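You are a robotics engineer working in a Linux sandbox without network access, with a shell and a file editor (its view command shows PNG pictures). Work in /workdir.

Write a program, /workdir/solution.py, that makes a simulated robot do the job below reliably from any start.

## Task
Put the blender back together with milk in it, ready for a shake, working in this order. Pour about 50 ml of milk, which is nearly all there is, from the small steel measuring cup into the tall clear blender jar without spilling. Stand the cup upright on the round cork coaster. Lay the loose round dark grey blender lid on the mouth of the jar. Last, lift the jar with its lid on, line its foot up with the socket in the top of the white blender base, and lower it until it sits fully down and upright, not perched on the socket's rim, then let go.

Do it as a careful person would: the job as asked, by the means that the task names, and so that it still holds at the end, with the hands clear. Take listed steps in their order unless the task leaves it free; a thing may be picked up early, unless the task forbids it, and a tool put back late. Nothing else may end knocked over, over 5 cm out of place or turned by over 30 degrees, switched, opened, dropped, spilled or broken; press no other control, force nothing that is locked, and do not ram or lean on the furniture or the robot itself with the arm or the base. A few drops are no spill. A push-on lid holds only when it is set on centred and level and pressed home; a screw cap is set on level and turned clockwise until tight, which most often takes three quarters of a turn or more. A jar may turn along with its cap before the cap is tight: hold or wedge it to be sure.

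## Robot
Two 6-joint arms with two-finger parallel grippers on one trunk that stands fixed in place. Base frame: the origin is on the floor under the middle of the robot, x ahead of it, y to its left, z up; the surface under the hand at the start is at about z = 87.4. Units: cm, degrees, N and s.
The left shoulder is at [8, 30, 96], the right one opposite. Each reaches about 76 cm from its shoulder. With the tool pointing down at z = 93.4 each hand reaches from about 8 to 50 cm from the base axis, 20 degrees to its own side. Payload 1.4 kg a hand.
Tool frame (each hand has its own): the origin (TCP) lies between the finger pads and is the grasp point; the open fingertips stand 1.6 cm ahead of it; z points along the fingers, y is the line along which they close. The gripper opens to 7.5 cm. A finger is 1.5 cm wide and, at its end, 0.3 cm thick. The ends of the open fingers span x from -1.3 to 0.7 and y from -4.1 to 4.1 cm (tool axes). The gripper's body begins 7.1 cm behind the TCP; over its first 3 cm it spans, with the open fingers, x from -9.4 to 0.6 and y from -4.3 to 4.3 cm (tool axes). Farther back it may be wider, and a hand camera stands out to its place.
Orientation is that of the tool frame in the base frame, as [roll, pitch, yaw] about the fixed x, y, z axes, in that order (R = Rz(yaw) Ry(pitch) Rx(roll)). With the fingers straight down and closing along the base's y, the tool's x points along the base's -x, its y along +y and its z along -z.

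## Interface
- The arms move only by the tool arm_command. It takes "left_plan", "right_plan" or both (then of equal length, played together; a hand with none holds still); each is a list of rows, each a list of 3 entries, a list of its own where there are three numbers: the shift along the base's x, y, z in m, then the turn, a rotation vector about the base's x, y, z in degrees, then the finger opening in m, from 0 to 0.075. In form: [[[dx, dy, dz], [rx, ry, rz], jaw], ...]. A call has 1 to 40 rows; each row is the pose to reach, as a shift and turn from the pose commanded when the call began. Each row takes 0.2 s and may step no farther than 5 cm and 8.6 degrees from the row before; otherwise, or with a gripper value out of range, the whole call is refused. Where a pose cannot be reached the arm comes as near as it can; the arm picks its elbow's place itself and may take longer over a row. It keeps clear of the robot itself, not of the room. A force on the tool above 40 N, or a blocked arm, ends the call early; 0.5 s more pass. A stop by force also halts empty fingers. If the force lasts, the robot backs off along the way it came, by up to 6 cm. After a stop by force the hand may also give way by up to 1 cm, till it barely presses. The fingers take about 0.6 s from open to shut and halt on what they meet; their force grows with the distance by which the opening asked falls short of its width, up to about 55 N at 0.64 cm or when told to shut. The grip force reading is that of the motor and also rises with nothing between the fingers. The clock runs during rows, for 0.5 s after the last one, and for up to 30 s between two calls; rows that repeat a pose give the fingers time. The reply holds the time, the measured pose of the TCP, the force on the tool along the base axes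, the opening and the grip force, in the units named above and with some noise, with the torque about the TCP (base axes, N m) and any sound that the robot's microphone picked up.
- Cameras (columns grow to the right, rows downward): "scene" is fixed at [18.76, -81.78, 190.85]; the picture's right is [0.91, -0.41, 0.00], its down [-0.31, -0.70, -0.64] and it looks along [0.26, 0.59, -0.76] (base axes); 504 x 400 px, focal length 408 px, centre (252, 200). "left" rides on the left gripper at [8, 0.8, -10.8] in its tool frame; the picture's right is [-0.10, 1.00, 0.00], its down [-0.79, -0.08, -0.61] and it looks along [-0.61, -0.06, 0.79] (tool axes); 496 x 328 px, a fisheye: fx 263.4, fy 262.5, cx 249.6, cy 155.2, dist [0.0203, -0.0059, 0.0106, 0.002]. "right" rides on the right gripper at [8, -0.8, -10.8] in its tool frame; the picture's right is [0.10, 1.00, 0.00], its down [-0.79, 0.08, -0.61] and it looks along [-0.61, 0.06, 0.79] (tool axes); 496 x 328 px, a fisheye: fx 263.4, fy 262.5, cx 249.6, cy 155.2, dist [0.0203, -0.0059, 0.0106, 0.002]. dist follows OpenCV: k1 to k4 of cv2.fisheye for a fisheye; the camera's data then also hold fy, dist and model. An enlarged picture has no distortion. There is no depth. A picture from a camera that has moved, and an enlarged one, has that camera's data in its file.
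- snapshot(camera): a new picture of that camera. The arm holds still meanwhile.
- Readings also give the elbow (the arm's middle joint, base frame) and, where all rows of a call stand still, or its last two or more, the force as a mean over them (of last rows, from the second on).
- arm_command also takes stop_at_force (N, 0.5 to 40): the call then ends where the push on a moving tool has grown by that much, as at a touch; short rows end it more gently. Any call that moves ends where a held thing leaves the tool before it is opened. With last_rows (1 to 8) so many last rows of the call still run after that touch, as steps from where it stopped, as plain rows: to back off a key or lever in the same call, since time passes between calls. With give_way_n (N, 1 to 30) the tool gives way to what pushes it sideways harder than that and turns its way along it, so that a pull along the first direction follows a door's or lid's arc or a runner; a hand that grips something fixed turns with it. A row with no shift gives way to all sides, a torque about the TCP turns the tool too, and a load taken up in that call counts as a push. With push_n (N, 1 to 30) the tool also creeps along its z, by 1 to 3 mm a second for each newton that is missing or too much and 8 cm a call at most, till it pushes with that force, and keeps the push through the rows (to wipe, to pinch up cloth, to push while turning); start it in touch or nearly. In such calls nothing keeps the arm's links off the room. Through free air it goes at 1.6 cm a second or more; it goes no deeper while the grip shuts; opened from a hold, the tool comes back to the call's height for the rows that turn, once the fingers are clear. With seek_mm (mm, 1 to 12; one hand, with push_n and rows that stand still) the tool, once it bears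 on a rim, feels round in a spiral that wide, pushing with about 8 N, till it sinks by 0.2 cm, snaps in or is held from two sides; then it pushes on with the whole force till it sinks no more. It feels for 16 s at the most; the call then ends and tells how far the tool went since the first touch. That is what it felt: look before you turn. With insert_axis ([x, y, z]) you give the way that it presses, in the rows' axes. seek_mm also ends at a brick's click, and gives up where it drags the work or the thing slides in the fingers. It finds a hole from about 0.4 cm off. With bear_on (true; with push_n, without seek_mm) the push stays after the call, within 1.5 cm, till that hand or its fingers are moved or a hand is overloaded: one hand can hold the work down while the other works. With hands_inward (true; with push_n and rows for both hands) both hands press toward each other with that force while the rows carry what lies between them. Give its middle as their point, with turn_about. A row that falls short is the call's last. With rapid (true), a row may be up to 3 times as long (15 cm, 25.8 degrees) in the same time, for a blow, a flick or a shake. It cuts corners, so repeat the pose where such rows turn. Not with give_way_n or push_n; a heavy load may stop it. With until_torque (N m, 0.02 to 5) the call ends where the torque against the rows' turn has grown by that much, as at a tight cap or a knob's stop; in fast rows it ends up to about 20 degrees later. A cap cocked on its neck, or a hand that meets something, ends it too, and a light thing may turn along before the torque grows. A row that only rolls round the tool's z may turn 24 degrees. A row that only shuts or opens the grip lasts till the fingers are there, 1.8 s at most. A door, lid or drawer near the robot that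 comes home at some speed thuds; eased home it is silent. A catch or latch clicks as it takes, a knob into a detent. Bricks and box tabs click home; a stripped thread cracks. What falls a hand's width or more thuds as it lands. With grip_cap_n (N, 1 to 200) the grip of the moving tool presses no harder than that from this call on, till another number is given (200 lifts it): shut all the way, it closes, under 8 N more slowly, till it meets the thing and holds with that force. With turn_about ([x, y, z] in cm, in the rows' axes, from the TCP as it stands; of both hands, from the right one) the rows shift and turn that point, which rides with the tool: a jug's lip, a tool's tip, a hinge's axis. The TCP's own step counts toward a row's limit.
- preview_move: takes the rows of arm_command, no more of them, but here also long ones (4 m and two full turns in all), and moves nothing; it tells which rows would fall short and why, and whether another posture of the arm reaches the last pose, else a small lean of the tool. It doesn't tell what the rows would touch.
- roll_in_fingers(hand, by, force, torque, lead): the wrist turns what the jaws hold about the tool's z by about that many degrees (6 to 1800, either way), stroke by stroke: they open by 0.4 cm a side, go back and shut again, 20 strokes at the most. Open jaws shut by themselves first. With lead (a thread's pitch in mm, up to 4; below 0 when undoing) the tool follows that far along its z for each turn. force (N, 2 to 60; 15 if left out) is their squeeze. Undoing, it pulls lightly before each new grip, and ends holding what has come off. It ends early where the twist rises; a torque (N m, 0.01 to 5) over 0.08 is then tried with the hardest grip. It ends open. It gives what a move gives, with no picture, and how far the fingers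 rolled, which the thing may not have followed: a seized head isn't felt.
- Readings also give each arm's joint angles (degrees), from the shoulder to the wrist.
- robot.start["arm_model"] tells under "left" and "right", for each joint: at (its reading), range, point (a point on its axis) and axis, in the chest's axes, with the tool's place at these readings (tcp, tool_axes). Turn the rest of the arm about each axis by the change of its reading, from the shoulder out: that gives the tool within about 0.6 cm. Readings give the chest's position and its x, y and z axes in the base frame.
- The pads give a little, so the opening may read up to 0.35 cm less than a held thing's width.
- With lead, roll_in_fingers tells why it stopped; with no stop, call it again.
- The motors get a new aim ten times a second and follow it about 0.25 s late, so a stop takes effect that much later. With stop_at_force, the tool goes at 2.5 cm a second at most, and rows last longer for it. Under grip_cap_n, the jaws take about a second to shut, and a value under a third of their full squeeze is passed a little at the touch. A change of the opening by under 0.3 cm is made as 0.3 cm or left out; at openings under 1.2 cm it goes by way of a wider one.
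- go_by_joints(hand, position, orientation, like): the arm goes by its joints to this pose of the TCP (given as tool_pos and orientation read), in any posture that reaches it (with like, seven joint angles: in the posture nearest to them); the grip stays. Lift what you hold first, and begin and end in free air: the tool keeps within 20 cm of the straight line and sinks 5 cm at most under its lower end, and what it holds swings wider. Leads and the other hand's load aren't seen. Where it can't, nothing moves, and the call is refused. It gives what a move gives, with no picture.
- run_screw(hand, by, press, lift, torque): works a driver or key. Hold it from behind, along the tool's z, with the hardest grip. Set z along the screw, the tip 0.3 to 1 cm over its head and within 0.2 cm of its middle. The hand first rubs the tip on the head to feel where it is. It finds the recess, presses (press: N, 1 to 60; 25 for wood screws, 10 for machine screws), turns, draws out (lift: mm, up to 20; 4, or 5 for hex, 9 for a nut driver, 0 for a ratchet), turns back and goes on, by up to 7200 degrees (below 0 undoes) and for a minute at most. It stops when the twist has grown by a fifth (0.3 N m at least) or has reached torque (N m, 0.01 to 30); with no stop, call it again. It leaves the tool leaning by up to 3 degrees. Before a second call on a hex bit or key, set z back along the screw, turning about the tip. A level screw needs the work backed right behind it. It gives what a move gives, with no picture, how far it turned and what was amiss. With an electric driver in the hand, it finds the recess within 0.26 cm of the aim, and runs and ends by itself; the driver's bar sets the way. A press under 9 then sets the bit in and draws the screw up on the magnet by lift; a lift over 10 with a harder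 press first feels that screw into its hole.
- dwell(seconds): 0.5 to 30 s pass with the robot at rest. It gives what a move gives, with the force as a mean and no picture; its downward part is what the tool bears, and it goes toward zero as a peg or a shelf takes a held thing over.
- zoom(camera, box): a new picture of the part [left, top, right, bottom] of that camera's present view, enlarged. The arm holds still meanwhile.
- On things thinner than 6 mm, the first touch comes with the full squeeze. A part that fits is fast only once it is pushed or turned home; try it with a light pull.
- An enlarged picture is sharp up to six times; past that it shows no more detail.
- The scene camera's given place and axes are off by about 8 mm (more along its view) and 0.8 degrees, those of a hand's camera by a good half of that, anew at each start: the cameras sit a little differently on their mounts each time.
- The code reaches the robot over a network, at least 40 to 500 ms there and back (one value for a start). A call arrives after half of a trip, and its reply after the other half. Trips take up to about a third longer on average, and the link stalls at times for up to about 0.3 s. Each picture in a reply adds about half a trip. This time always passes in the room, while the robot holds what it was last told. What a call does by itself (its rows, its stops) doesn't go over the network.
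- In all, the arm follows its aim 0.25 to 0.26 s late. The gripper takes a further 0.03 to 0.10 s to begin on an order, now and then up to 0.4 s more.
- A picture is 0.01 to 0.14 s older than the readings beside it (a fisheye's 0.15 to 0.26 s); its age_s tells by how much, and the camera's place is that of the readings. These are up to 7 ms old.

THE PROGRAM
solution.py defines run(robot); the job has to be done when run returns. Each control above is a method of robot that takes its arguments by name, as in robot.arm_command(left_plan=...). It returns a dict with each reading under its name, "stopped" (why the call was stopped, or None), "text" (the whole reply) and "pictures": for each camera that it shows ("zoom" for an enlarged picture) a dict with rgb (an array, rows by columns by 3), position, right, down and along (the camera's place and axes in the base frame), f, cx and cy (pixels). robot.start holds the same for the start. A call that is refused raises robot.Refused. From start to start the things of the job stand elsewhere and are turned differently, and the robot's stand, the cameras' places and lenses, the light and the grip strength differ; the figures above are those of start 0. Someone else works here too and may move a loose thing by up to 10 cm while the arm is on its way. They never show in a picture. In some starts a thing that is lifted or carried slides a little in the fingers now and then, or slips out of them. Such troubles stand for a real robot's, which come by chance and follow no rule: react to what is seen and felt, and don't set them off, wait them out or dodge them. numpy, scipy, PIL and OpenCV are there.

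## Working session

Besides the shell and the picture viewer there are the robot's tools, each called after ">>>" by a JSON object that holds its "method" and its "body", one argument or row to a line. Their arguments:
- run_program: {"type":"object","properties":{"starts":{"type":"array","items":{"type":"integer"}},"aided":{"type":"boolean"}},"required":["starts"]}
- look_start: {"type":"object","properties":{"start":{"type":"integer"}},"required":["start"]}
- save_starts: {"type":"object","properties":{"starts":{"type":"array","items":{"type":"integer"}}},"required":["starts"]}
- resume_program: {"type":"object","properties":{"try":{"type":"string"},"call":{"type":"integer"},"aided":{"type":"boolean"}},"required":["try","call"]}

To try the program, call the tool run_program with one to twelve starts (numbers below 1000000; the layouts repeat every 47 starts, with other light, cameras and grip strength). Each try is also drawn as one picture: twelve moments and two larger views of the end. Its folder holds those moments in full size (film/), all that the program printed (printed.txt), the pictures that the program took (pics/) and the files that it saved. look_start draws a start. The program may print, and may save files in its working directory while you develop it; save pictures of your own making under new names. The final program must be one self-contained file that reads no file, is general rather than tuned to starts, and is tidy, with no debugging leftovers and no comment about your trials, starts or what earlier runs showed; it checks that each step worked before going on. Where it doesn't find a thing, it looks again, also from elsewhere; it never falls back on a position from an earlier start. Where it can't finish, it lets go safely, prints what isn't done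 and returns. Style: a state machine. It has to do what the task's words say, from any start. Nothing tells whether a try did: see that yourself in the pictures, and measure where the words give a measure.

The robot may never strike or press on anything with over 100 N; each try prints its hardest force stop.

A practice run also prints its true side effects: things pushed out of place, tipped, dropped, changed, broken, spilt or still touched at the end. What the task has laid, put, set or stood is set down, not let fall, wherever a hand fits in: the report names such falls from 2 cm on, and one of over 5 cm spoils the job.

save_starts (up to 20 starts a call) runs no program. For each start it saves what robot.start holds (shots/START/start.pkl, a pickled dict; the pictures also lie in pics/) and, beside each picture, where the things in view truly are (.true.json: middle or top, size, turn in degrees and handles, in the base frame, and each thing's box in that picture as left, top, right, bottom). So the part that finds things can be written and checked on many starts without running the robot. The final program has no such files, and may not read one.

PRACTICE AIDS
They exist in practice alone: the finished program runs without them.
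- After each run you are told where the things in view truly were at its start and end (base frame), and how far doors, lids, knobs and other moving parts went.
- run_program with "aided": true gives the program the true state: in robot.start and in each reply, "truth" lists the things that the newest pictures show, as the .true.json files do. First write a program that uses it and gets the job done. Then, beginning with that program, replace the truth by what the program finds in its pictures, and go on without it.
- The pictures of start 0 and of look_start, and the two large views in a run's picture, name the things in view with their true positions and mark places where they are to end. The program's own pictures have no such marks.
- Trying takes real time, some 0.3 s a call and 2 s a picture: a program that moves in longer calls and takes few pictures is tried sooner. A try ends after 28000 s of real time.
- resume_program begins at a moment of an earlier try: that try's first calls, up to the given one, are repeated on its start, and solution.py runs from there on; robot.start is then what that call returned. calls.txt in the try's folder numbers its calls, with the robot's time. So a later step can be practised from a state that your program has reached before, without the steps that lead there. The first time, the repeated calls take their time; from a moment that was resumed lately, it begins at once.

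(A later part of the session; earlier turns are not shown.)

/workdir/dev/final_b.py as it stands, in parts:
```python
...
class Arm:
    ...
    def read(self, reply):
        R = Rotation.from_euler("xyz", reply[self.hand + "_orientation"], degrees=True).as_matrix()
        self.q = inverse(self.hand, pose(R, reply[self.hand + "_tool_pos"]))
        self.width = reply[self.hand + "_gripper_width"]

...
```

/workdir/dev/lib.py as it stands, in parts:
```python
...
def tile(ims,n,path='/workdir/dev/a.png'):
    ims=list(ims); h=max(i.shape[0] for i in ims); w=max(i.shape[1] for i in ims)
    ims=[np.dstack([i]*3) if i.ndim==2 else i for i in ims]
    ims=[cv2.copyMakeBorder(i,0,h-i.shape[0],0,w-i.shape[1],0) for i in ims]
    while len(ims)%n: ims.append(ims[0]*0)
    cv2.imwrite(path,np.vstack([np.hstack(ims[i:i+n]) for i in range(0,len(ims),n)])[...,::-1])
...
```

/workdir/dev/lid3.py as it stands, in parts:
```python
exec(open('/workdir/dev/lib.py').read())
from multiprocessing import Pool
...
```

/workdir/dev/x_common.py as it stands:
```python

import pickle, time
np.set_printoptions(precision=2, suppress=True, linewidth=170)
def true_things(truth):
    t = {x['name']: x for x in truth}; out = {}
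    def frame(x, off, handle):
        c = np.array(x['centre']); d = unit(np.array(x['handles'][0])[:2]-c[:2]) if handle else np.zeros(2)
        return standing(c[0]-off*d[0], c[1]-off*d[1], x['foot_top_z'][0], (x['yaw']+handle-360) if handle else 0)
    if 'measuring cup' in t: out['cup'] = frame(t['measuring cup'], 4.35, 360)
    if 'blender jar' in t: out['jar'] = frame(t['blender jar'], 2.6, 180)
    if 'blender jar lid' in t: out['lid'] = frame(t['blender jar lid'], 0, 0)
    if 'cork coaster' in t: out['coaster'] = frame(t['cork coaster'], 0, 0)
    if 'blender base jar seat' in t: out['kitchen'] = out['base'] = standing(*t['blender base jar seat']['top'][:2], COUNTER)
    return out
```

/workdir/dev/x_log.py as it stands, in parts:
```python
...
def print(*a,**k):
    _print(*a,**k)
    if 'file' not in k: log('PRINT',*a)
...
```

>>> {"method": "run_program", "body": {
  "starts": [1012,1013,1014,1015,1016,1017,1018,1019,1020,1021,1022,1023]
}}

```text
start 1012: the program ran to its end; ended at 644 s after 452 calls; force stops 0; side effects: none; picture: runs/068_start1012/film.png
truly, at the start (base frame, cm): measuring cup middle [43.3, -23.9, 94.0], turned 21.0 degrees; blender jar middle [52.6, -0.2, 102.4], turned -92.0 degrees; cork coaster middle [53.5, 20.3, 91.6], turned -165.0 degrees; blender jar lid middle [50.0, -40.0, 93.5], turned -180.0 degrees; blender base jar seat top [76.5, -16.5, 104.9], turned -80.0 degrees; knotted salt sachet middle [47.5, 48.5, 95.5], turned 180.0 degrees; kettle switch middle [69.4, -31.0, 95.2], turned to 0.0 degrees (shut 0.0, open 14.0); pot cupboard right door middle [39.9, 37.1, 48.7], turned to 0.0 degrees (shut 0.0, open 100.0); broccoli floret middle [70.2, 20.8, 100.8], turned -107.0 degrees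; broccoli floret middle [68.2, 18.7, 105.2], turned -104.0 degrees; broccoli floret middle [68.3, 15.1, 101.3], turned -31.0 degrees; broccoli floret middle [70.7, 17.2, 97.1], turned 115.0 degrees; crumpled freezer bag middle [57.0, 64.0, 93.1], turned 180.0 degrees; blender base dial middle [66.7, -18.2, 98.4], turned to 0.0 degrees (shut 0.0, open 140.0); coffee carafe middle [46.1, -76.3, 104.2], turned 138.0 degrees; broccoli floret middle [71.4, 13.5, 96.0], turned -87.0 degrees
truly, at the end (base frame, cm): measuring cup middle [50.0, 18.2, 94.5], turned -149.0 degrees; blender jar middle [74.7, -14.8, 115.9], turned -45.0 degrees; cork coaster middle [53.6, 20.3, 91.6], turned -165.0 degrees; blender jar lid middle [76.6, -16.6, 128.4], turned -153.0 degrees; aluminium dutch pot middle [-7.3, -66.5, 97.7], turned -155.0 degrees; aluminium dutch pot lid middle [-7.3, -66.5, 104.8], turned -155.0 degrees; coffee maker brew button middle [41.0, -70.0, 118.6], slid to -0.0 (shut 0.0, open 0.3)
truly, parts that move: kettle switch turns from 0 (shut) to 14 (open) degrees: 0 at the start, 0 to 0 on the way, 0 at the end; pot cupboard right door turns from 0 (shut) to 100 (open) degrees: 0 at the start, 0 to 0 on the way, 0 at the end; blender base dial turns from 0 (shut) to 140 (open) degrees: 0 at the start, 0 to 0 on the way, 0 at the end; breakfast top drawer slides from 0 (shut) to 400 (open) mm: 0 at the start, 0 to 0 on the way, 0 at the end; coffee maker brew button slides from 0 (shut) to 3 (open) mm: -0 at the start, -0 to -0 on the way, -0 at the end; toaster cancel button slides from 0 (shut) to 2 (open) mm: -0 at the start, -0 to -0 on the way, -0 at the end; kettle lid turns from 0 (shut) to 82 (open) degrees: -0 at the start, -0 to -0 on the way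, -0 at the end; toaster browning dial turns from 0 (shut) to 250 (open) degrees: 100 at the start, 100 to 100 on the way, 100 at the end
About 54 of 61 ml are in the jar.
The blender is ready.

start 1013: the program ran to its end; ended at 789 s after 439 calls; force stops 0; side effects: none; picture: runs/068_start1013/film.png
truly, at the start (base frame, cm): measuring cup middle [42.4, -20.3, 94.0], turned 64.0 degrees; blender jar middle [54.6, 0.0, 102.4], turned 180.0 degrees; cork coaster middle [41.6, 25.1, 91.6], turned 156.0 degrees; blender jar lid middle [50.0, -40.0, 93.5], turned -180.0 degrees; blender base jar seat top [76.5, -16.5, 104.9], turned -80.0 degrees; knotted salt sachet middle [47.5, 48.5, 95.5], turned 180.0 degrees; kettle switch middle [69.4, -31.0, 95.2], turned to 0.0 degrees (shut 0.0, open 14.0); pot cupboard right door middle [39.9, 37.1, 48.7], turned to 0.0 degrees (shut 0.0, open 100.0); broccoli floret middle [68.3, 15.1, 101.3], turned -31.0 degrees; broccoli floret middle [68.2, 18.7, 105.2], turned -104.0 degrees; blender base dial middle [66.7, -18.2, 98.4], turned to 0.0 degrees (shut 0.0, open 140.0); crumpled freezer bag middle [57.0, 64.0, 93.1], turned 180.0 degrees; coffee carafe middle [46.1, -76.3, 104.2], turned 138.0 degrees; broccoli floret middle [71.4, 13.5, 96.0], turned -87.0 degrees; broccoli floret middle [70.0, 10.7, 98.8], turned 165.0 degrees
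truly, at the end (base frame, cm): measuring cup middle [38.6, 28.1, 94.5], turned 134.0 degrees; blender jar middle [74.5, -18.2, 115.9], turned 44.0 degrees; cork coaster middle [41.6, 25.1, 91.6], turned 156.0 degrees; blender jar lid middle [76.4, -16.4, 128.4], turned 178.0 degrees; aluminium dutch pot middle [-7.3, -66.5, 97.7], turned -155.0 degrees; aluminium dutch pot lid middle [-7.3, -66.5, 104.8], turned -155.0 degrees; knotted salt sachet middle [47.5, 48.5, 95.5], turned 180.0 degrees; coffee maker brew button middle [41.0, -70.0, 118.6], slid to -0.0 (shut 0.0, open 0.3)
truly, parts that move: kettle switch turns from 0 (shut) to 14 (open) degrees: 0 at the start, 0 to 0 on the way, 0 at the end; pot cupboard right door turns from 0 (shut) to 100 (open) degrees: 0 at the start, 0 to 0 on the way, 0 at the end; blender base dial turns from 0 (shut) to 140 (open) degrees: 0 at the start, 0 to 0 on the way, 0 at the end; coffee maker brew button slides from 0 (shut) to 3 (open) mm: -0 at the start, -0 to -0 on the way, -0 at the end; breakfast top drawer slides from 0 (shut) to 400 (open) mm: 0 at the start, 0 to 0 on the way, 0 at the end; kettle lid turns from 0 (shut) to 82 (open) degrees: -0 at the start, -0 to -0 on the way, -0 at the end; toaster cancel button slides from 0 (shut) to 2 (open) mm: -0 at the start, -0 to -0 on the way, -0 at the end; toaster browning dial turns from 0 (shut) to 250 (open) degrees: 100 at the start, 100 to 100 on the way, 100 at the end
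About 49 of 62 ml are in the jar.
The blender is ready.

start 1014: the program ran to its end; ended at 838 s after 584 calls; force stops 0; side effects: none; picture: runs/068_start1014/film.png
truly, at the start (base frame, cm): measuring cup middle [47.1, -19.2, 94.0], turned 102.0 degrees; blender jar middle [54.6, 0.0, 102.4], turned 180.0 degrees; cork coaster middle [41.4, 28.7, 91.6], turned -103.0 degrees; blender jar lid middle [50.0, -40.0, 93.5], turned -180.0 degrees; blender base jar seat top [76.5, -16.5, 104.9], turned -80.0 degrees; knotted salt sachet middle [47.5, 48.5, 95.5], turned 180.0 degrees; blender base dial middle [66.7, -18.2, 98.4], turned to 0.0 degrees (shut 0.0, open 140.0); kettle switch middle [69.4, -31.0, 95.2], turned to 0.0 degrees (shut 0.0, open 14.0); pot cupboard right door middle [39.9, 37.1, 48.7], turned to 0.0 degrees (shut 0.0, open 100.0); broccoli floret middle [68.2, 18.7, 105.2], turned -104.0 degrees; broccoli floret middle [68.3, 15.1, 101.3], turned -31.0 degrees; crumpled freezer bag middle [57.0, 64.0, 93.1], turned 180.0 degrees; breakfast top drawer middle [57.8, -1.7, 70.4], slid to 0.0 (shut 0.0, open 40.0); broccoli floret middle [71.4, 13.5, 96.0], turned -87.0 degrees
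truly, at the end (base frame, cm): measuring cup middle [37.7, 30.7, 94.5], turned 151.0 degrees; blender jar middle [75.2, -18.7, 115.9], turned 59.0 degrees; cork coaster middle [41.4, 28.7, 91.6], turned -103.0 degrees; blender jar lid middle [76.5, -16.4, 128.4], turned -172.0 degrees; blender base jar seat top [76.5, -16.5, 104.9], turned -80.0 degrees; aluminium dutch pot middle [-7.3, -66.5, 97.7], turned -155.0 degrees; aluminium dutch pot lid middle [-7.3, -66.5, 104.8], turned -155.0 degrees; knotted salt sachet middle [47.5, 48.5, 95.5], turned 180.0 degrees
truly, parts that move: blender base dial turns from 0 (shut) to 140 (open) degrees: 0 at the start, 0 to 0 on the way, 0 at the end; kettle switch turns from 0 (shut) to 14 (open) degrees: 0 at the start, 0 to 0 on the way, 0 at the end; pot cupboard right door turns from 0 (shut) to 100 (open) degrees: 0 at the start, 0 to 0 on the way, 0 at the end; breakfast top drawer slides from 0 (shut) to 400 (open) mm: 0 at the start, 0 to 0 on the way, 0 at the end; coffee maker brew button slides from 0 (shut) to 3 (open) mm: -0 at the start, -0 to -0 on the way, -0 at the end; kettle lid turns from 0 (shut) to 82 (open) degrees: -0 at the start, -0 to -0 on the way, -0 at the end; toaster cancel button slides from 0 (shut) to 2 (open) mm: -0 at the start, -0 to -0 on the way, -0 at the end; toaster browning dial turns from 0 (shut) to 250 (open) degrees: 100 at the start, 100 to 100 on the way, 100 at the end
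calibrate: the coaster has moved
About 48 of 63 ml are in the jar.
lay_lid: the lid does not lie flat on the jar
seat_jar: the closed jar has slid in the fingers
The blender is ready.

start 1015: the program ran to its end; ended at 616 s after 422 calls; force stops 0; side effects: none; picture: runs/068_start1015/film.png
truly, at the start (base frame, cm): measuring cup middle [47.6, -30.9, 94.0], turned 10.0 degrees; blender jar middle [49.8, -12.0, 102.4], turned -74.0 degrees; cork coaster middle [52.7, 11.0, 91.6], turned 57.0 degrees; blender jar lid middle [50.0, -50.0, 93.5], turned -180.0 degrees; blender base jar seat top [76.5, -26.5, 104.9], turned -80.0 degrees; knotted salt sachet middle [47.5, 38.5, 95.5], turned 180.0 degrees; aluminium dutch pot middle [-7.3, -76.5, 97.7], turned -155.0 degrees; crumpled freezer bag middle [57.0, 54.0, 93.1], turned 180.0 degrees; aluminium dutch pot lid middle [-7.3, -76.5, 104.8], turned -155.0 degrees; coffee carafe middle [46.1, -86.3, 104.2], turned 138.0 degrees; small cutting board middle [56.0, 58.5, 91.6], turned -180.0 degrees; corner cupboard door middle [25.3, -69.9, 48.7], turned to 0.0 degrees (shut 0.0, open 100.0); pot cupboard right door middle [39.9, 27.1, 48.7], turned to 0.0 degrees (shut 0.0, open 100.0)
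truly, at the end (base frame, cm): measuring cup middle [49.1, 8.8, 94.5], turned -149.0 degrees; blender jar middle [74.6, -24.5, 115.9], turned -46.0 degrees; cork coaster middle [52.7, 11.0, 91.6], turned 57.0 degrees; blender jar lid middle [76.4, -26.4, 128.4], turned -122.0 degrees; knotted salt sachet middle [47.5, 38.5, 95.5], turned 180.0 degrees; aluminium dutch pot lid middle [-7.3, -76.5, 104.8], turned -155.0 degrees; aluminium dutch pot middle [-7.3, -76.5, 97.7], turned -155.0 degrees; crumpled freezer bag middle [57.0, 54.0, 93.1], turned 180.0 degrees; small cutting board middle [56.0, 58.5, 91.6], turned -180.0 degrees
truly, parts that move: corner cupboard door turns from 0 (shut) to 100 (open) degrees: 0 at the start, 0 to 0 on the way, 0 at the end; pot cupboard right door turns from 0 (shut) to 100 (open) degrees: 0 at the start, 0 to 0 on the way, 0 at the end; blender base dial turns from 0 (shut) to 140 (open) degrees: 0 at the start, 0 to 0 on the way, 0 at the end; kettle switch turns from 0 (shut) to 14 (open) degrees: 0 at the start, 0 to 0 on the way, 0 at the end; kettle lid turns from 0 (shut) to 82 (open) degrees: -0 at the start, -0 to -0 on the way, -0 at the end; breakfast top drawer slides from 0 (shut) to 400 (open) mm: 0 at the start, 0 to 0 on the way, 0 at the end; toaster cancel button slides from 0 (shut) to 2 (open) mm: -0 at the start, -0 to -0 on the way, -0 at the end; coffee maker brew button slides from 0 (shut) to 3 (open) mm: -0 at the start, -0 to -0 on the way, -0 at the end
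About 50 of 62 ml are in the jar.
The blender is ready.

start 1016: the program ran to its end; ended at 614 s after 405 calls; force stops 0; side effects: none; picture: runs/068_start1016/film.png
truly, at the start (base frame, cm): measuring cup middle [44.7, -23.8, 94.0], turned -170.0 degrees; blender jar middle [54.6, -10.0, 102.4], turned 180.0 degrees; cork coaster middle [50.7, 11.2, 91.6], turned 79.0 degrees; blender jar lid middle [50.0, -50.0, 93.5], turned -180.0 degrees; blender base jar seat top [76.5, -26.5, 104.9], turned -80.0 degrees; knotted salt sachet middle [47.5, 38.5, 95.5], turned 180.0 degrees; crumpled freezer bag middle [57.0, 54.0, 93.1], turned 180.0 degrees; small cutting board middle [56.0, 58.5, 91.6], turned -180.0 degrees; blender base dial middle [66.7, -28.2, 98.4], turned to 0.0 degrees (shut 0.0, open 140.0); pot cupboard right door middle [39.9, 27.1, 48.7], turned to 0.0 degrees (shut 0.0, open 100.0); kettle switch middle [69.4, -41.0, 95.2], turned to 0.0 degrees (shut 0.0, open 14.0); breakfast top drawer middle [57.8, -11.7, 70.4], slid to 0.0 (shut 0.0, open 40.0)
truly, at the end (base frame, cm): measuring cup middle [46.9, 9.0, 94.5], turned -153.0 degrees; blender jar middle [74.5, -28.3, 115.9], turned 45.0 degrees; cork coaster middle [50.7, 11.3, 91.6], turned 79.0 degrees; blender jar lid middle [76.3, -26.5, 128.4], turned 162.0 degrees; knotted salt sachet middle [47.5, 38.5, 95.5], turned 180.0 degrees; aluminium dutch pot lid middle [-7.3, -76.5, 104.8], turned -155.0 degrees; aluminium dutch pot middle [-7.3, -76.5, 97.7], turned -155.0 degrees
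truly, parts that move: blender base dial turns from 0 (shut) to 140 (open) degrees: 0 at the start, 0 to 0 on the way, 0 at the end; pot cupboard right door turns from 0 (shut) to 100 (open) degrees: 0 at the start, 0 to 0 on the way, 0 at the end; kettle switch turns from 0 (shut) to 14 (open) degrees: 0 at the start, 0 to 0 on the way, 0 at the end; breakfast top drawer slides from 0 (shut) to 400 (open) mm: 0 at the start, 0 to 0 on the way, 0 at the end; coffee maker brew button slides from 0 (shut) to 3 (open) mm: -0 at the start, -0 to -0 on the way, -0 at the end; toaster cancel button slides from 0 (shut) to 2 (open) mm: -0 at the start, -0 to -0 on the way, -0 at the end; kettle lid turns from 0 (shut) to 82 (open) degrees: -0 at the start, -0 to -0 on the way, -0 at the end; toaster browning dial turns from 0 (shut) to 250 (open) degrees: 100 at the start, 100 to 100 on the way, 100 at the end
About 47 of 62 ml are in the jar.
The blender is ready.

start 1017: the program ran to its end; ended at 582 s after 433 calls; force stops 0; side effects: none; picture: runs/068_start1017/film.png
truly, at the start (base frame, cm): measuring cup middle [45.9, -27.7, 94.0], turned -1.0 degrees; blender jar middle [46.5, -11.0, 102.4], turned 85.0 degrees; cork coaster middle [46.2, 15.6, 91.6], turned 101.0 degrees; blender jar lid middle [50.0, -50.0, 93.5], turned -180.0 degrees; blender base jar seat top [76.5, -26.5, 104.9], turned -80.0 degrees; knotted salt sachet middle [47.5, 38.5, 95.5], turned 180.0 degrees; crumpled freezer bag middle [57.0, 54.0, 93.1], turned 180.0 degrees; small cutting board middle [56.0, 58.5, 91.6], turned -180.0 degrees; blender base dial middle [66.7, -28.2, 98.4], turned to 0.0 degrees (shut 0.0, open 140.0); kettle switch middle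 [69.4, -41.0, 95.2], turned to 0.0 degrees (shut 0.0, open 14.0); pot cupboard right door middle [39.9, 27.1, 48.7], turned to 0.0 degrees (shut 0.0, open 100.0); breakfast top drawer middle [57.8, -11.7, 70.4], slid to 0.0 (shut 0.0, open 40.0)
truly, at the end (base frame, cm): measuring cup middle [42.6, 13.4, 94.5], turned -151.0 degrees; blender jar middle [74.6, -28.1, 115.9], turned 43.0 degrees; cork coaster middle [46.3, 15.8, 91.6], turned 101.0 degrees; blender jar lid middle [76.5, -26.3, 128.4], turned -150.0 degrees; knotted salt sachet middle [47.5, 38.5, 95.5], turned 180.0 degrees; aluminium dutch pot lid middle [-7.3, -76.5, 104.8], turned -155.0 degrees; aluminium dutch pot middle [-7.3, -76.5, 97.7], turned -155.0 degrees
truly, parts that move: blender base dial turns from 0 (shut) to 140 (open) degrees: 0 at the start, 0 to 0 on the way, 0 at the end; kettle switch turns from 0 (shut) to 14 (open) degrees: 0 at the start, 0 to 0 on the way, 0 at the end; pot cupboard right door turns from 0 (shut) to 100 (open) degrees: 0 at the start, 0 to 0 on the way, 0 at the end; breakfast top drawer slides from 0 (shut) to 400 (open) mm: 0 at the start, 0 to 0 on the way, 0 at the end; kettle lid turns from 0 (shut) to 82 (open) degrees: -0 at the start, -0 to -0 on the way, -0 at the end; coffee maker brew button slides from 0 (shut) to 3 (open) mm: -0 at the start, -0 to -0 on the way, -0 at the end; toaster browning dial turns from 0 (shut) to 250 (open) degrees: 100 at the start, 100 to 100 on the way, 100 at the end; toaster cancel button slides from 0 (shut) to 2 (open) mm: -0 at the start, -0 to -0 on the way, -0 at the end
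About 52 of 62 ml are in the jar.
The blender is ready.

start 1018: the program ran to its end; ended at 539 s after 407 calls; force stops 0; side effects: none; picture: runs/068_start1018/film.png
truly, at the start (base frame, cm): measuring cup middle [50.8, -35.2, 94.0], turned 170.0 degrees; blender jar middle [45.8, -10.0, 102.4], turned 163.0 degrees; cork coaster middle [53.2, 12.8, 91.6], turned 89.0 degrees; blender jar lid middle [50.0, -50.0, 93.5], turned -180.0 degrees; blender base jar seat top [76.5, -26.5, 104.9], turned -80.0 degrees; knotted salt sachet middle [47.5, 38.5, 95.5], turned 180.0 degrees; aluminium dutch pot middle [-7.3, -76.5, 97.7], turned -155.0 degrees; crumpled freezer bag middle [57.0, 54.0, 93.1], turned 180.0 degrees; coffee carafe middle [46.1, -86.3, 104.2], turned 138.0 degrees; aluminium dutch pot lid middle [-7.3, -76.5, 104.8], turned -155.0 degrees; small cutting board middle [56.0, 58.5, 91.6], turned -180.0 degrees; corner cupboard door middle [25.3, -69.9, 48.7], turned to 0.0 degrees (shut 0.0, open 100.0); pot cupboard right door middle [39.9, 27.1, 48.7], turned to 0.0 degrees (shut 0.0, open 100.0)
truly, at the end (base frame, cm): measuring cup middle [49.4, 11.7, 94.5], turned -165.0 degrees; blender jar middle [74.6, -28.1, 115.9], turned 44.0 degrees; cork coaster middle [53.3, 13.0, 91.6], turned 89.0 degrees; blender jar lid middle [76.5, -26.3, 128.4], turned 180.0 degrees; blender base jar seat top [76.5, -26.5, 104.9], turned -80.0 degrees; aluminium dutch pot lid middle [-7.3, -76.5, 104.8], turned -155.0 degrees; aluminium dutch pot middle [-7.3, -76.5, 97.7], turned -155.0 degrees
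truly, parts that move: corner cupboard door turns from 0 (shut) to 100 (open) degrees: 0 at the start, 0 to 0 on the way, 0 at the end; pot cupboard right door turns from 0 (shut) to 100 (open) degrees: 0 at the start, 0 to 0 on the way, 0 at the end; blender base dial turns from 0 (shut) to 140 (open) degrees: 0 at the start, 0 to 0 on the way, 0 at the end; kettle switch turns from 0 (shut) to 14 (open) degrees: 0 at the start, 0 to 0 on the way, 0 at the end; kettle lid turns from 0 (shut) to 82 (open) degrees: -0 at the start, -0 to -0 on the way, -0 at the end; toaster cancel button slides from 0 (shut) to 2 (open) mm: -0 at the start, -0 to -0 on the way, -0 at the end; coffee maker brew button slides from 0 (shut) to 3 (open) mm: -0 at the start, -0 to -0 on the way, -0 at the end; breakfast top drawer slides from 0 (shut) to 400 (open) mm: 0 at the start, 0 to 0 on the way, 0 at the end
About 50 of 62 ml are in the jar.
The blender is ready.

start 1019: the program ran to its end; ended at 712 s after 523 calls; force stops 0; side effects: none; picture: runs/068_start1019/film.png
truly, at the start (base frame, cm): measuring cup middle [47.8, -21.2, 94.0], turned -3.0 degrees; blender jar middle [47.4, -5.0, 102.4], turned -94.0 degrees; cork coaster middle [43.3, 23.0, 91.6], turned -94.0 degrees; blender jar lid middle [50.0, -40.0, 93.5], turned -180.0 degrees; blender base jar seat top [76.5, -16.5, 104.9], turned -80.0 degrees; knotted salt sachet middle [47.5, 48.5, 95.5], turned 180.0 degrees; blender base dial middle [66.7, -18.2, 98.4], turned to 0.0 degrees (shut 0.0, open 140.0); kettle switch middle [69.4, -31.0, 95.2], turned to 0.0 degrees (shut 0.0, open 14.0); pot cupboard right door middle [39.9, 37.1, 48.7], turned to 0.0 degrees (shut 0.0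, open 100.0); broccoli floret middle [68.2, 18.7, 105.2], turned -104.0 degrees; broccoli floret middle [68.3, 15.1, 101.3], turned -31.0 degrees; crumpled freezer bag middle [57.0, 64.0, 93.1], turned 180.0 degrees; breakfast top drawer middle [57.8, -1.7, 70.4], slid to 0.0 (shut 0.0, open 40.0); broccoli floret middle [71.4, 13.5, 96.0], turned -87.0 degrees
truly, at the end (base frame, cm): measuring cup middle [40.3, 19.8, 94.5], turned -136.0 degrees; blender jar middle [74.5, -14.7, 115.9], turned -46.0 degrees; cork coaster middle [43.4, 23.1, 91.6], turned -94.0 degrees; blender jar lid middle [76.4, -16.6, 128.4], turned -149.0 degrees; aluminium dutch pot lid middle [-7.3, -66.5, 104.8], turned -155.0 degrees; aluminium dutch pot middle [-7.3, -66.5, 97.7], turned -155.0 degrees; knotted salt sachet middle [47.5, 48.5, 95.5], turned 180.0 degrees
truly, parts that move: blender base dial turns from 0 (shut) to 140 (open) degrees: 0 at the start, 0 to 0 on the way, 0 at the end; kettle switch turns from 0 (shut) to 14 (open) degrees: 0 at the start, 0 to 0 on the way, 0 at the end; pot cupboard right door turns from 0 (shut) to 100 (open) degrees: 0 at the start, 0 to 0 on the way, 0 at the end; breakfast top drawer slides from 0 (shut) to 400 (open) mm: 0 at the start, 0 to 0 on the way, 0 at the end; coffee maker brew button slides from 0 (shut) to 3 (open) mm: -0 at the start, -0 to -0 on the way, -0 at the end; kettle lid turns from 0 (shut) to 82 (open) degrees: -0 at the start, -0 to -0 on the way, -0 at the end; toaster cancel button slides from 0 (shut) to 2 (open) mm: -0 at the start, -0 to -0 on the way, -0 at the end; toaster browning dial turns from 0 (shut) to 250 (open) degrees: 100 at the start, 100 to 100 on the way, 100 at the end
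calibrate: the jar has moved
About 47 of 61 ml are in the jar.
place_jar: the jar is not where the hand went for it
The blender is ready.

start 1020: the program ran to its end; ended at 571 s after 454 calls; force stops 0; side effects: none; picture: runs/068_start1020/film.png
truly, at the start (base frame, cm): measuring cup middle [44.5, -21.6, 94.0], turned 37.0 degrees; blender jar middle [48.8, 1.8, 102.4], turned -175.0 degrees; cork coaster middle [52.1, 23.2, 91.6], turned -19.0 degrees; blender jar lid middle [50.0, -40.0, 93.5], turned -180.0 degrees; blender base jar seat top [76.5, -16.5, 104.9], turned -80.0 degrees; knotted salt sachet middle [47.5, 48.5, 95.5], turned 180.0 degrees; pot cupboard right door middle [39.9, 37.1, 48.7], turned to 0.0 degrees (shut 0.0, open 100.0); kettle switch middle [69.4, -31.0, 95.2], turned to 0.0 degrees (shut 0.0, open 14.0); broccoli floret middle [68.3, 15.1, 101.3], turned -31.0 degrees; broccoli floret middle [68.2, 18.7, 105.2], turned -104.0 degrees; crumpled freezer bag middle [57.0, 64.0, 93.1], turned 180.0 degrees; blender base dial middle [66.7, -18.2, 98.4], turned to 0.0 degrees (shut 0.0, open 140.0); coffee carafe middle [46.1, -76.3, 104.2], turned 138.0 degrees; broccoli floret middle [71.4, 13.5, 96.0], turned -87.0 degrees; broccoli floret middle [70.0, 10.7, 98.8], turned 165.0 degrees
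truly, at the end (base frame, cm): measuring cup middle [48.4, 25.4, 94.5], turned 150.0 degrees; blender jar middle [74.7, -18.3, 115.9], turned 46.0 degrees; cork coaster middle [52.1, 23.2, 91.6], turned -19.0 degrees; blender jar lid middle [76.6, -16.4, 128.4], turned 163.0 degrees; aluminium dutch pot lid middle [-7.3, -66.5, 104.8], turned -155.0 degrees; aluminium dutch pot middle [-7.3, -66.5, 97.7], turned -155.0 degrees; knotted salt sachet middle [47.5, 48.5, 95.5], turned 180.0 degrees; coffee carafe middle [46.1, -76.3, 104.2], turned 138.0 degrees
truly, parts that move: pot cupboard right door turns from 0 (shut) to 100 (open) degrees: 0 at the start, 0 to 0 on the way, 0 at the end; kettle switch turns from 0 (shut) to 14 (open) degrees: 0 at the start, 0 to 0 on the way, 0 at the end; blender base dial turns from 0 (shut) to 140 (open) degrees: 0 at the start, 0 to 0 on the way, 0 at the end; coffee maker brew button slides from 0 (shut) to 3 (open) mm: -0 at the start, -0 to -0 on the way, -0 at the end; kettle lid turns from 0 (shut) to 82 (open) degrees: -0 at the start, -0 to -0 on the way, -0 at the end; toaster cancel button slides from 0 (shut) to 2 (open) mm: -0 at the start, -0 to -0 on the way, -0 at the end; toaster browning dial turns from 0 (shut) to 250 (open) degrees: 100 at the start, 100 to 100 on the way, 100 at the end; toaster lever slides from 0 (shut) to 74 (open) mm: -0 at the start, -0 to -0 on the way, -0 at the end
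About 51 of 63 ml are in the jar.
place_jar: the jar has moved
The blender is ready.

start 1021: the program ran to its end; ended at 591 s after 405 calls; force stops 0; side effects: none; picture: runs/068_start1021/film.png
truly, at the start (base frame, cm): measuring cup middle [48.8, -22.4, 94.0], turned 175.0 degrees; blender jar middle [48.1, -4.1, 102.4], turned 14.0 degrees; cork coaster middle [50.9, 13.6, 91.6], turned 129.0 degrees; blender jar lid middle [50.0, -50.0, 93.5], turned -180.0 degrees; blender base jar seat top [76.5, -26.5, 104.9], turned -80.0 degrees; knotted salt sachet middle [47.5, 38.5, 95.5], turned 180.0 degrees; crumpled freezer bag middle [57.0, 54.0, 93.1], turned 180.0 degrees; blender base dial middle [66.7, -28.2, 98.4], turned to 0.0 degrees (shut 0.0, open 140.0); breakfast top drawer middle [57.8, -11.7, 70.4], slid to 0.0 (shut 0.0, open 40.0); small cutting board middle [56.0, 58.5, 91.6], turned -180.0 degrees; kettle switch middle [69.4, -41.0, 95.2], turned to 0.0 degrees (shut 0.0, open 14.0); pot cupboard right door middle [39.9, 27.1, 48.7], turned to 0.0 degrees (shut 0.0, open 100.0)
truly, at the end (base frame, cm): measuring cup middle [46.9, 12.5, 94.5], turned -161.0 degrees; blender jar middle [74.7, -28.2, 115.9], turned 45.0 degrees; cork coaster middle [51.1, 13.8, 91.6], turned 129.0 degrees; blender jar lid middle [76.5, -26.3, 128.4], turned -165.0 degrees; blender base jar seat top [76.5, -26.5, 104.9], turned -80.0 degrees; aluminium dutch pot middle [-7.3, -76.5, 97.7], turned -155.0 degrees; aluminium dutch pot lid middle [-7.3, -76.5, 104.8], turned -155.0 degrees
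truly, parts that move: blender base dial turns from 0 (shut) to 140 (open) degrees: 0 at the start, 0 to 0 on the way, 0 at the end; breakfast top drawer slides from 0 (shut) to 400 (open) mm: 0 at the start, 0 to 0 on the way, 0 at the end; kettle switch turns from 0 (shut) to 14 (open) degrees: 0 at the start, 0 to 0 on the way, 0 at the end; pot cupboard right door turns from 0 (shut) to 100 (open) degrees: 0 at the start, 0 to 0 on the way, 0 at the end; coffee maker brew button slides from 0 (shut) to 3 (open) mm: -0 at the start, -0 to -0 on the way, -0 at the end; kettle lid turns from 0 (shut) to 82 (open) degrees: -0 at the start, -0 to -0 on the way, -0 at the end; toaster cancel button slides from 0 (shut) to 2 (open) mm: -0 at the start, -0 to -0 on the way, -0 at the end; toaster browning dial turns from 0 (shut) to 250 (open) degrees: 100 at the start, 100 to 100 on the way, 100 at the end
About 49 of 62 ml are in the jar.
place_jar: the jar has slid in the fingers
The blender is ready.

start 1022: the program ran to its end; ended at 614 s after 450 calls; force stops 0; side effects: none; picture: runs/068_start1022/film.png
truly, at the start (base frame, cm): measuring cup middle [47.8, -18.4, 94.0], turned 95.0 degrees; blender jar middle [54.6, 0.0, 102.4], turned 180.0 degrees; cork coaster middle [48.6, 15.3, 91.6], turned -54.0 degrees; blender jar lid middle [50.0, -40.0, 93.5], turned -180.0 degrees; blender base jar seat top [76.5, -16.5, 104.9], turned -80.0 degrees; knotted salt sachet middle [47.5, 48.5, 95.5], turned 180.0 degrees; blender base dial middle [66.7, -18.2, 98.4], turned to 0.0 degrees (shut 0.0, open 140.0); kettle switch middle [69.4, -31.0, 95.2], turned to 0.0 degrees (shut 0.0, open 14.0); pot cupboard right door middle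 [39.9, 37.1, 48.7], turned to 0.0 degrees (shut 0.0, open 100.0); broccoli floret middle [68.2, 18.7, 105.2], turned -104.0 degrees; broccoli floret middle [68.3, 15.1, 101.3], turned -31.0 degrees; crumpled freezer bag middle [57.0, 64.0, 93.1], turned 180.0 degrees; breakfast top drawer middle [57.8, -1.7, 70.4], slid to 0.0 (shut 0.0, open 40.0); broccoli floret middle [71.4, 13.5, 96.0], turned -87.0 degrees
truly, at the end (base frame, cm): measuring cup middle [46.7, 19.0, 94.5], turned 118.0 degrees; blender jar middle [75.0, -18.6, 115.9], turned 59.0 degrees; cork coaster middle [48.9, 15.2, 91.6], turned -54.0 degrees; blender jar lid middle [76.4, -16.3, 128.4], turned -167.0 degrees; aluminium dutch pot middle [-7.3, -66.5, 97.7], turned -155.0 degrees; aluminium dutch pot lid middle [-7.3, -66.5, 104.8], turned -155.0 degrees; knotted salt sachet middle [47.5, 48.5, 95.5], turned 180.0 degrees
truly, parts that move: blender base dial turns from 0 (shut) to 140 (open) degrees: 0 at the start, 0 to 0 on the way, 0 at the end; kettle switch turns from 0 (shut) to 14 (open) degrees: 0 at the start, 0 to 0 on the way, 0 at the end; pot cupboard right door turns from 0 (shut) to 100 (open) degrees: 0 at the start, 0 to 0 on the way, 0 at the end; breakfast top drawer slides from 0 (shut) to 400 (open) mm: 0 at the start, 0 to 0 on the way, 0 at the end; coffee maker brew button slides from 0 (shut) to 3 (open) mm: -0 at the start, -0 to -0 on the way, -0 at the end; kettle lid turns from 0 (shut) to 82 (open) degrees: -0 at the start, -0 to -0 on the way, -0 at the end; toaster cancel button slides from 0 (shut) to 2 (open) mm: -0 at the start, -0 to -0 on the way, -0 at the end; toaster browning dial turns from 0 (shut) to 250 (open) degrees: 100 at the start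, 100 to 100 on the way, 100 at the end
About 48 of 61 ml are in the jar.
The blender is ready.

start 1023: the program ran to its end; ended at 561 s after 438 calls; force stops 0; side effects: none; picture: runs/068_start1023/film.png
truly, at the start (base frame, cm): measuring cup middle [51.5, -32.3, 94.0], turned -93.0 degrees; blender jar middle [44.7, -10.1, 102.4], turned -180.0 degrees; cork coaster middle [44.1, 8.4, 91.6], turned 11.0 degrees; blender jar lid middle [50.0, -50.0, 93.5], turned -180.0 degrees; blender base jar seat top [76.5, -26.5, 104.9], turned -80.0 degrees; knotted salt sachet middle [47.5, 38.5, 95.5], turned 180.0 degrees; crumpled freezer bag middle [57.0, 54.0, 93.1], turned 180.0 degrees; blender base dial middle [66.7, -28.2, 98.4], turned to 0.0 degrees (shut 0.0, open 140.0); breakfast top drawer middle [57.8, -11.7, 70.4], slid to 0.0 (shut 0.0, open 40.0); small cutting board middle [56.0, 58.5, 91.6], turned -180.0 degrees; kettle switch middle [69.4, -41.0, 95.2], turned to 0.0 degrees (shut 0.0, open 14.0); pot cupboard right door middle [39.9, 27.1, 48.7], turned to 0.0 degrees (shut 0.0, open 100.0)
truly, at the end (base frame, cm): measuring cup middle [40.2, 7.8, 94.5], turned -169.0 degrees; blender jar middle [74.5, -24.7, 115.9], turned -45.0 degrees; cork coaster middle [44.2, 8.6, 91.6], turned 11.0 degrees; blender jar lid middle [76.4, -26.5, 128.4], turned -87.0 degrees; blender base jar seat top [76.5, -26.5, 104.9], turned -80.0 degrees; knotted salt sachet middle [47.5, 38.5, 95.5], turned 180.0 degrees; aluminium dutch pot lid middle [-7.3, -76.5, 104.8], turned -155.0 degrees; aluminium dutch pot middle [-7.3, -76.5, 97.7], turned -155.0 degrees; crumpled freezer bag middle [57.0, 54.0, 93.1], turned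 180.0 degrees; small cutting board middle [56.0, 58.5, 91.6], turned -180.0 degrees
truly, parts that move: blender base dial turns from 0 (shut) to 140 (open) degrees: 0 at the start, 0 to 0 on the way, 0 at the end; breakfast top drawer slides from 0 (shut) to 400 (open) mm: 0 at the start, 0 to 0 on the way, 0 at the end; kettle switch turns from 0 (shut) to 14 (open) degrees: 0 at the start, 0 to 0 on the way, 0 at the end; pot cupboard right door turns from 0 (shut) to 100 (open) degrees: 0 at the start, 0 to 0 on the way, 0 at the end; toaster cancel button slides from 0 (shut) to 2 (open) mm: -0 at the start, -0 to -0 on the way, -0 at the end; kettle lid turns from 0 (shut) to 82 (open) degrees: -0 at the start, -0 to -0 on the way, -0 at the end; toaster browning dial turns from 0 (shut) to 250 (open) degrees: 100 at the start, 100 to 100 on the way, 100 at the end; toaster lever slides from 0 (shut) to 74 (open) mm: -0 at the start, -0 to -0 on the way, -0 at the end
About 52 of 60 ml are in the jar.
inspect: the closed jar has moved
The blender is ready.
```

```bash
cd /workdir; cmp solution.py dev/final_b.py && cmp solution.py runs/068_start1023/solution.py && echo "solution.py is the tested file"; cat > dev/ends.py <<'E'
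exec(open('/workdir/dev/lib.py').read())
ims=[]
for s in range(1012,1024):
    fs=sorted(glob.glob(f'/workdir/runs/068_start{s}/pics/*_zoom.png'))
    jar=cv2.imread(fs[-1])[...,::-1]; cup=cv2.imread(fs[-3])[...,::-1]
    im=np.ascontiguousarray(jar[:,60:444]); im[:120,:151]=cv2.resize(cup,(151,120),interpolation=cv2.INTER_AREA)
    cv2.putText(im,str(s),(320,20),0,0.65,(255,0,0),2); ims.append(im)
tile(ims,4,'/workdir/dev/ends068.png')
E
python3 dev/ends.py; tail -22 runs/068_start1023/calls.txt | tr '\n' ';'; echo; ls runs/068_start1023/pics/*.png | tail -14 | sed 's/.*\///' | tr '\n' ' '; echo; python3 - <<'E'
import numpy as np
R={1012:(50.0,18.2,-149,53.6,20.3),1013:(38.6,28.1,134,41.6,25.1),1014:(37.7,30.7,151,41.4,28.7),1015:(49.1,8.8,-149,52.7,11.0),1016:(46.9,9.0,-153,50.7,11.3),1017:(42.6,13.4,-151,46.3,15.8),1018:(49.4,11.7,-165,53.3,13.0),1019:(40.3,19.8,-136,43.4,23.1),1020:(48.4,25.4,150,52.1,23.2),1021:(46.9,12.5,-161,51.1,13.8),1022:(46.7,19.0,118,48.9,15.2),1023:(40.2,7.8,-169,44.2,8.6)}
print('cup body off the coaster middle, cm:',[round(float(np.hypot(x-4.3*np.cos(np.radians(h))-a,y-4.3*np.sin(np.radians(h))-b)),1) for x,y,h,a,b in R.values()])
E
```

```text
solution.py is the tested file
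417 536.4 s go_by_joints;418 537.4 s dwell;419 537.5 s zoom;420 537.6 s snapshot;421 537.7 s zoom;422 542.2 s go_by_joints;423 543.0 s go_by_joints;424 544.2 s arm_command;425 545.5 s arm_command;426 547.7 s arm_command;427 547.8 s zoom;428 548.0 s zoom;429 548.1 s zoom;430 548.4 s zoom;431 548.5 s zoom;432 548.9 s zoom;433 555.2 s arm_command;434 555.3 s zoom;435 560.8 s arm_command;436 560.9 s zoom;437 561.1 s zoom;438 561.2 s zoom;
443_zoom.png 461_zoom.png 462_left.png 463_zoom.png 469_zoom.png 470_zoom.png 471_zoom.png 472_zoom.png 473_zoom.png 474_zoom.png 476_zoom.png 478_zoom.png 479_zoom.png 480_zoom.png 
cup body off the coaster middle, cm: [0.1, 0.1, 0.1, 0.1, 0.3, 0.3, 0.3, 0.3, 0.1, 0.2, 0.2, 0.2]
```

View /workdir/dev/ends068.png

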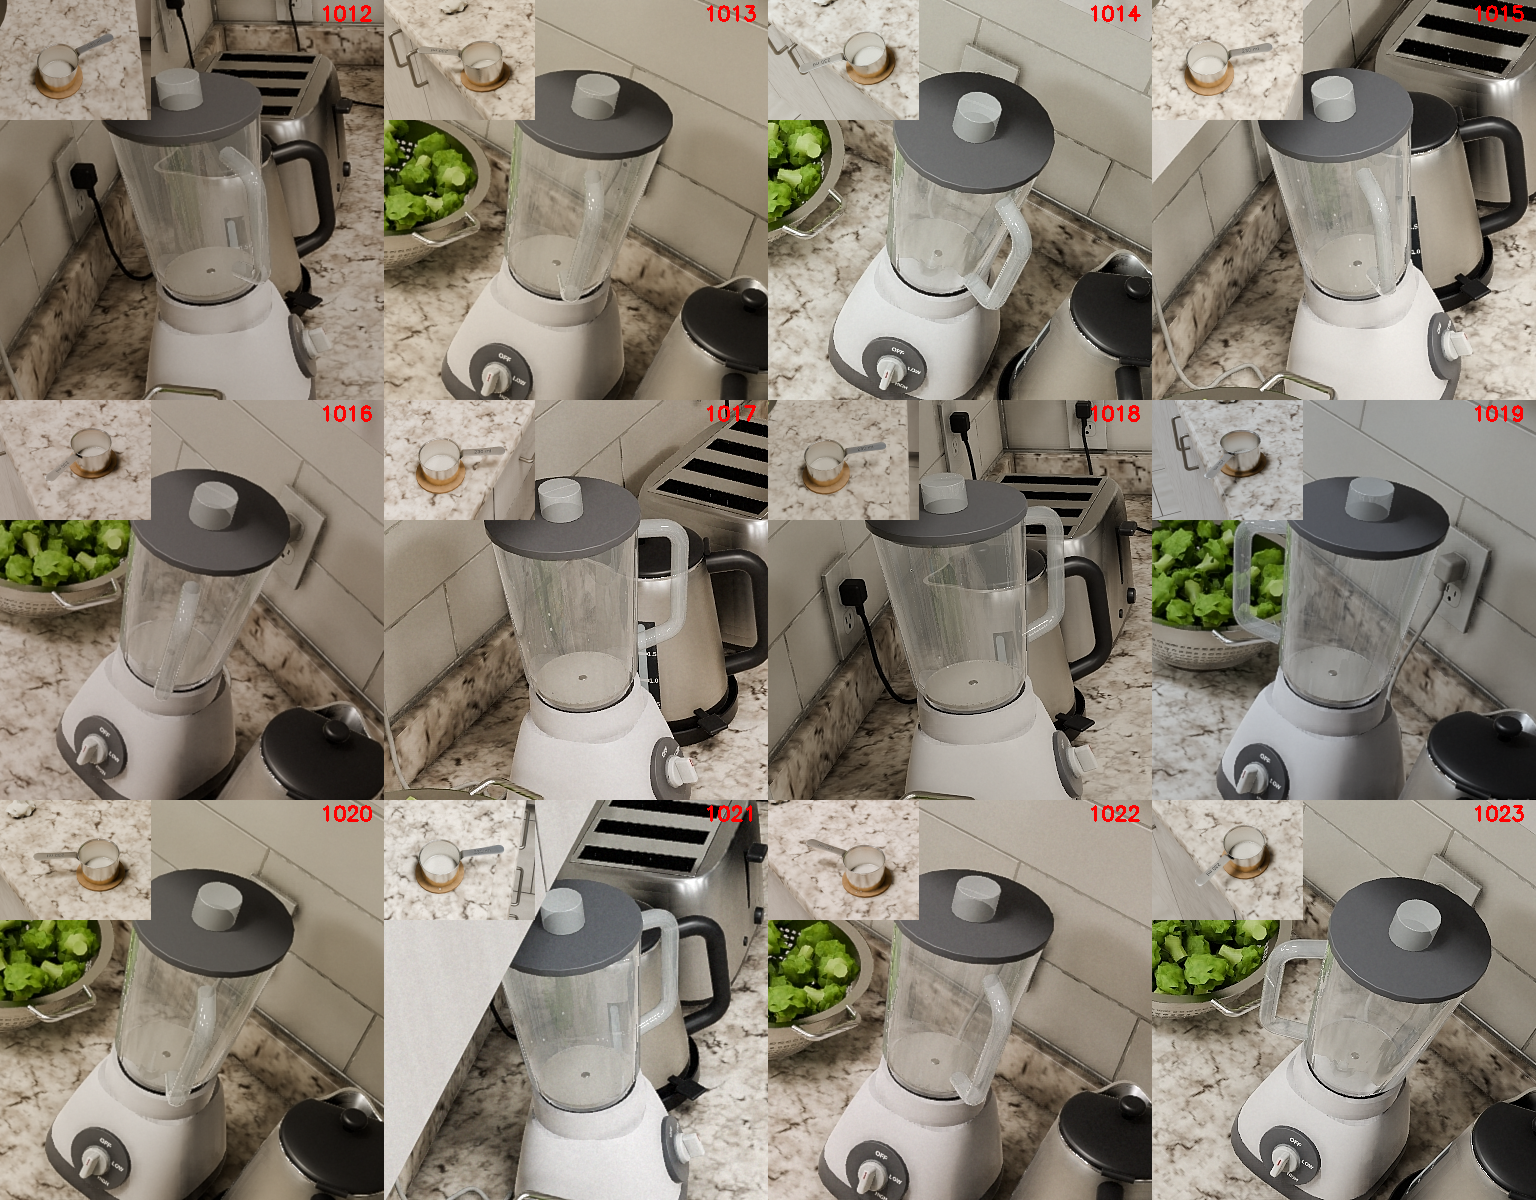

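View /workdir/runs/068_start1023/film.png

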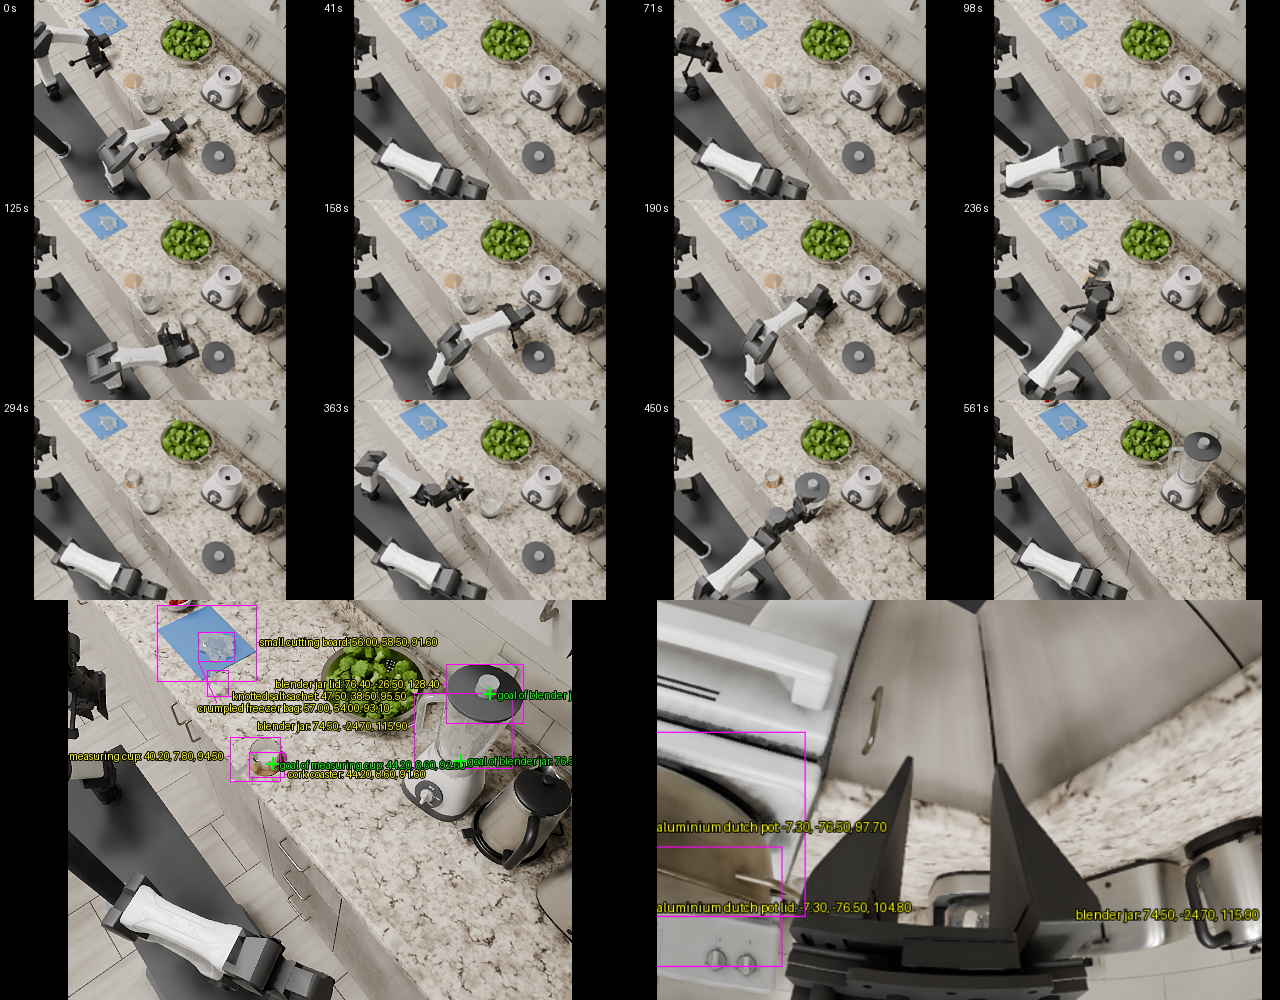

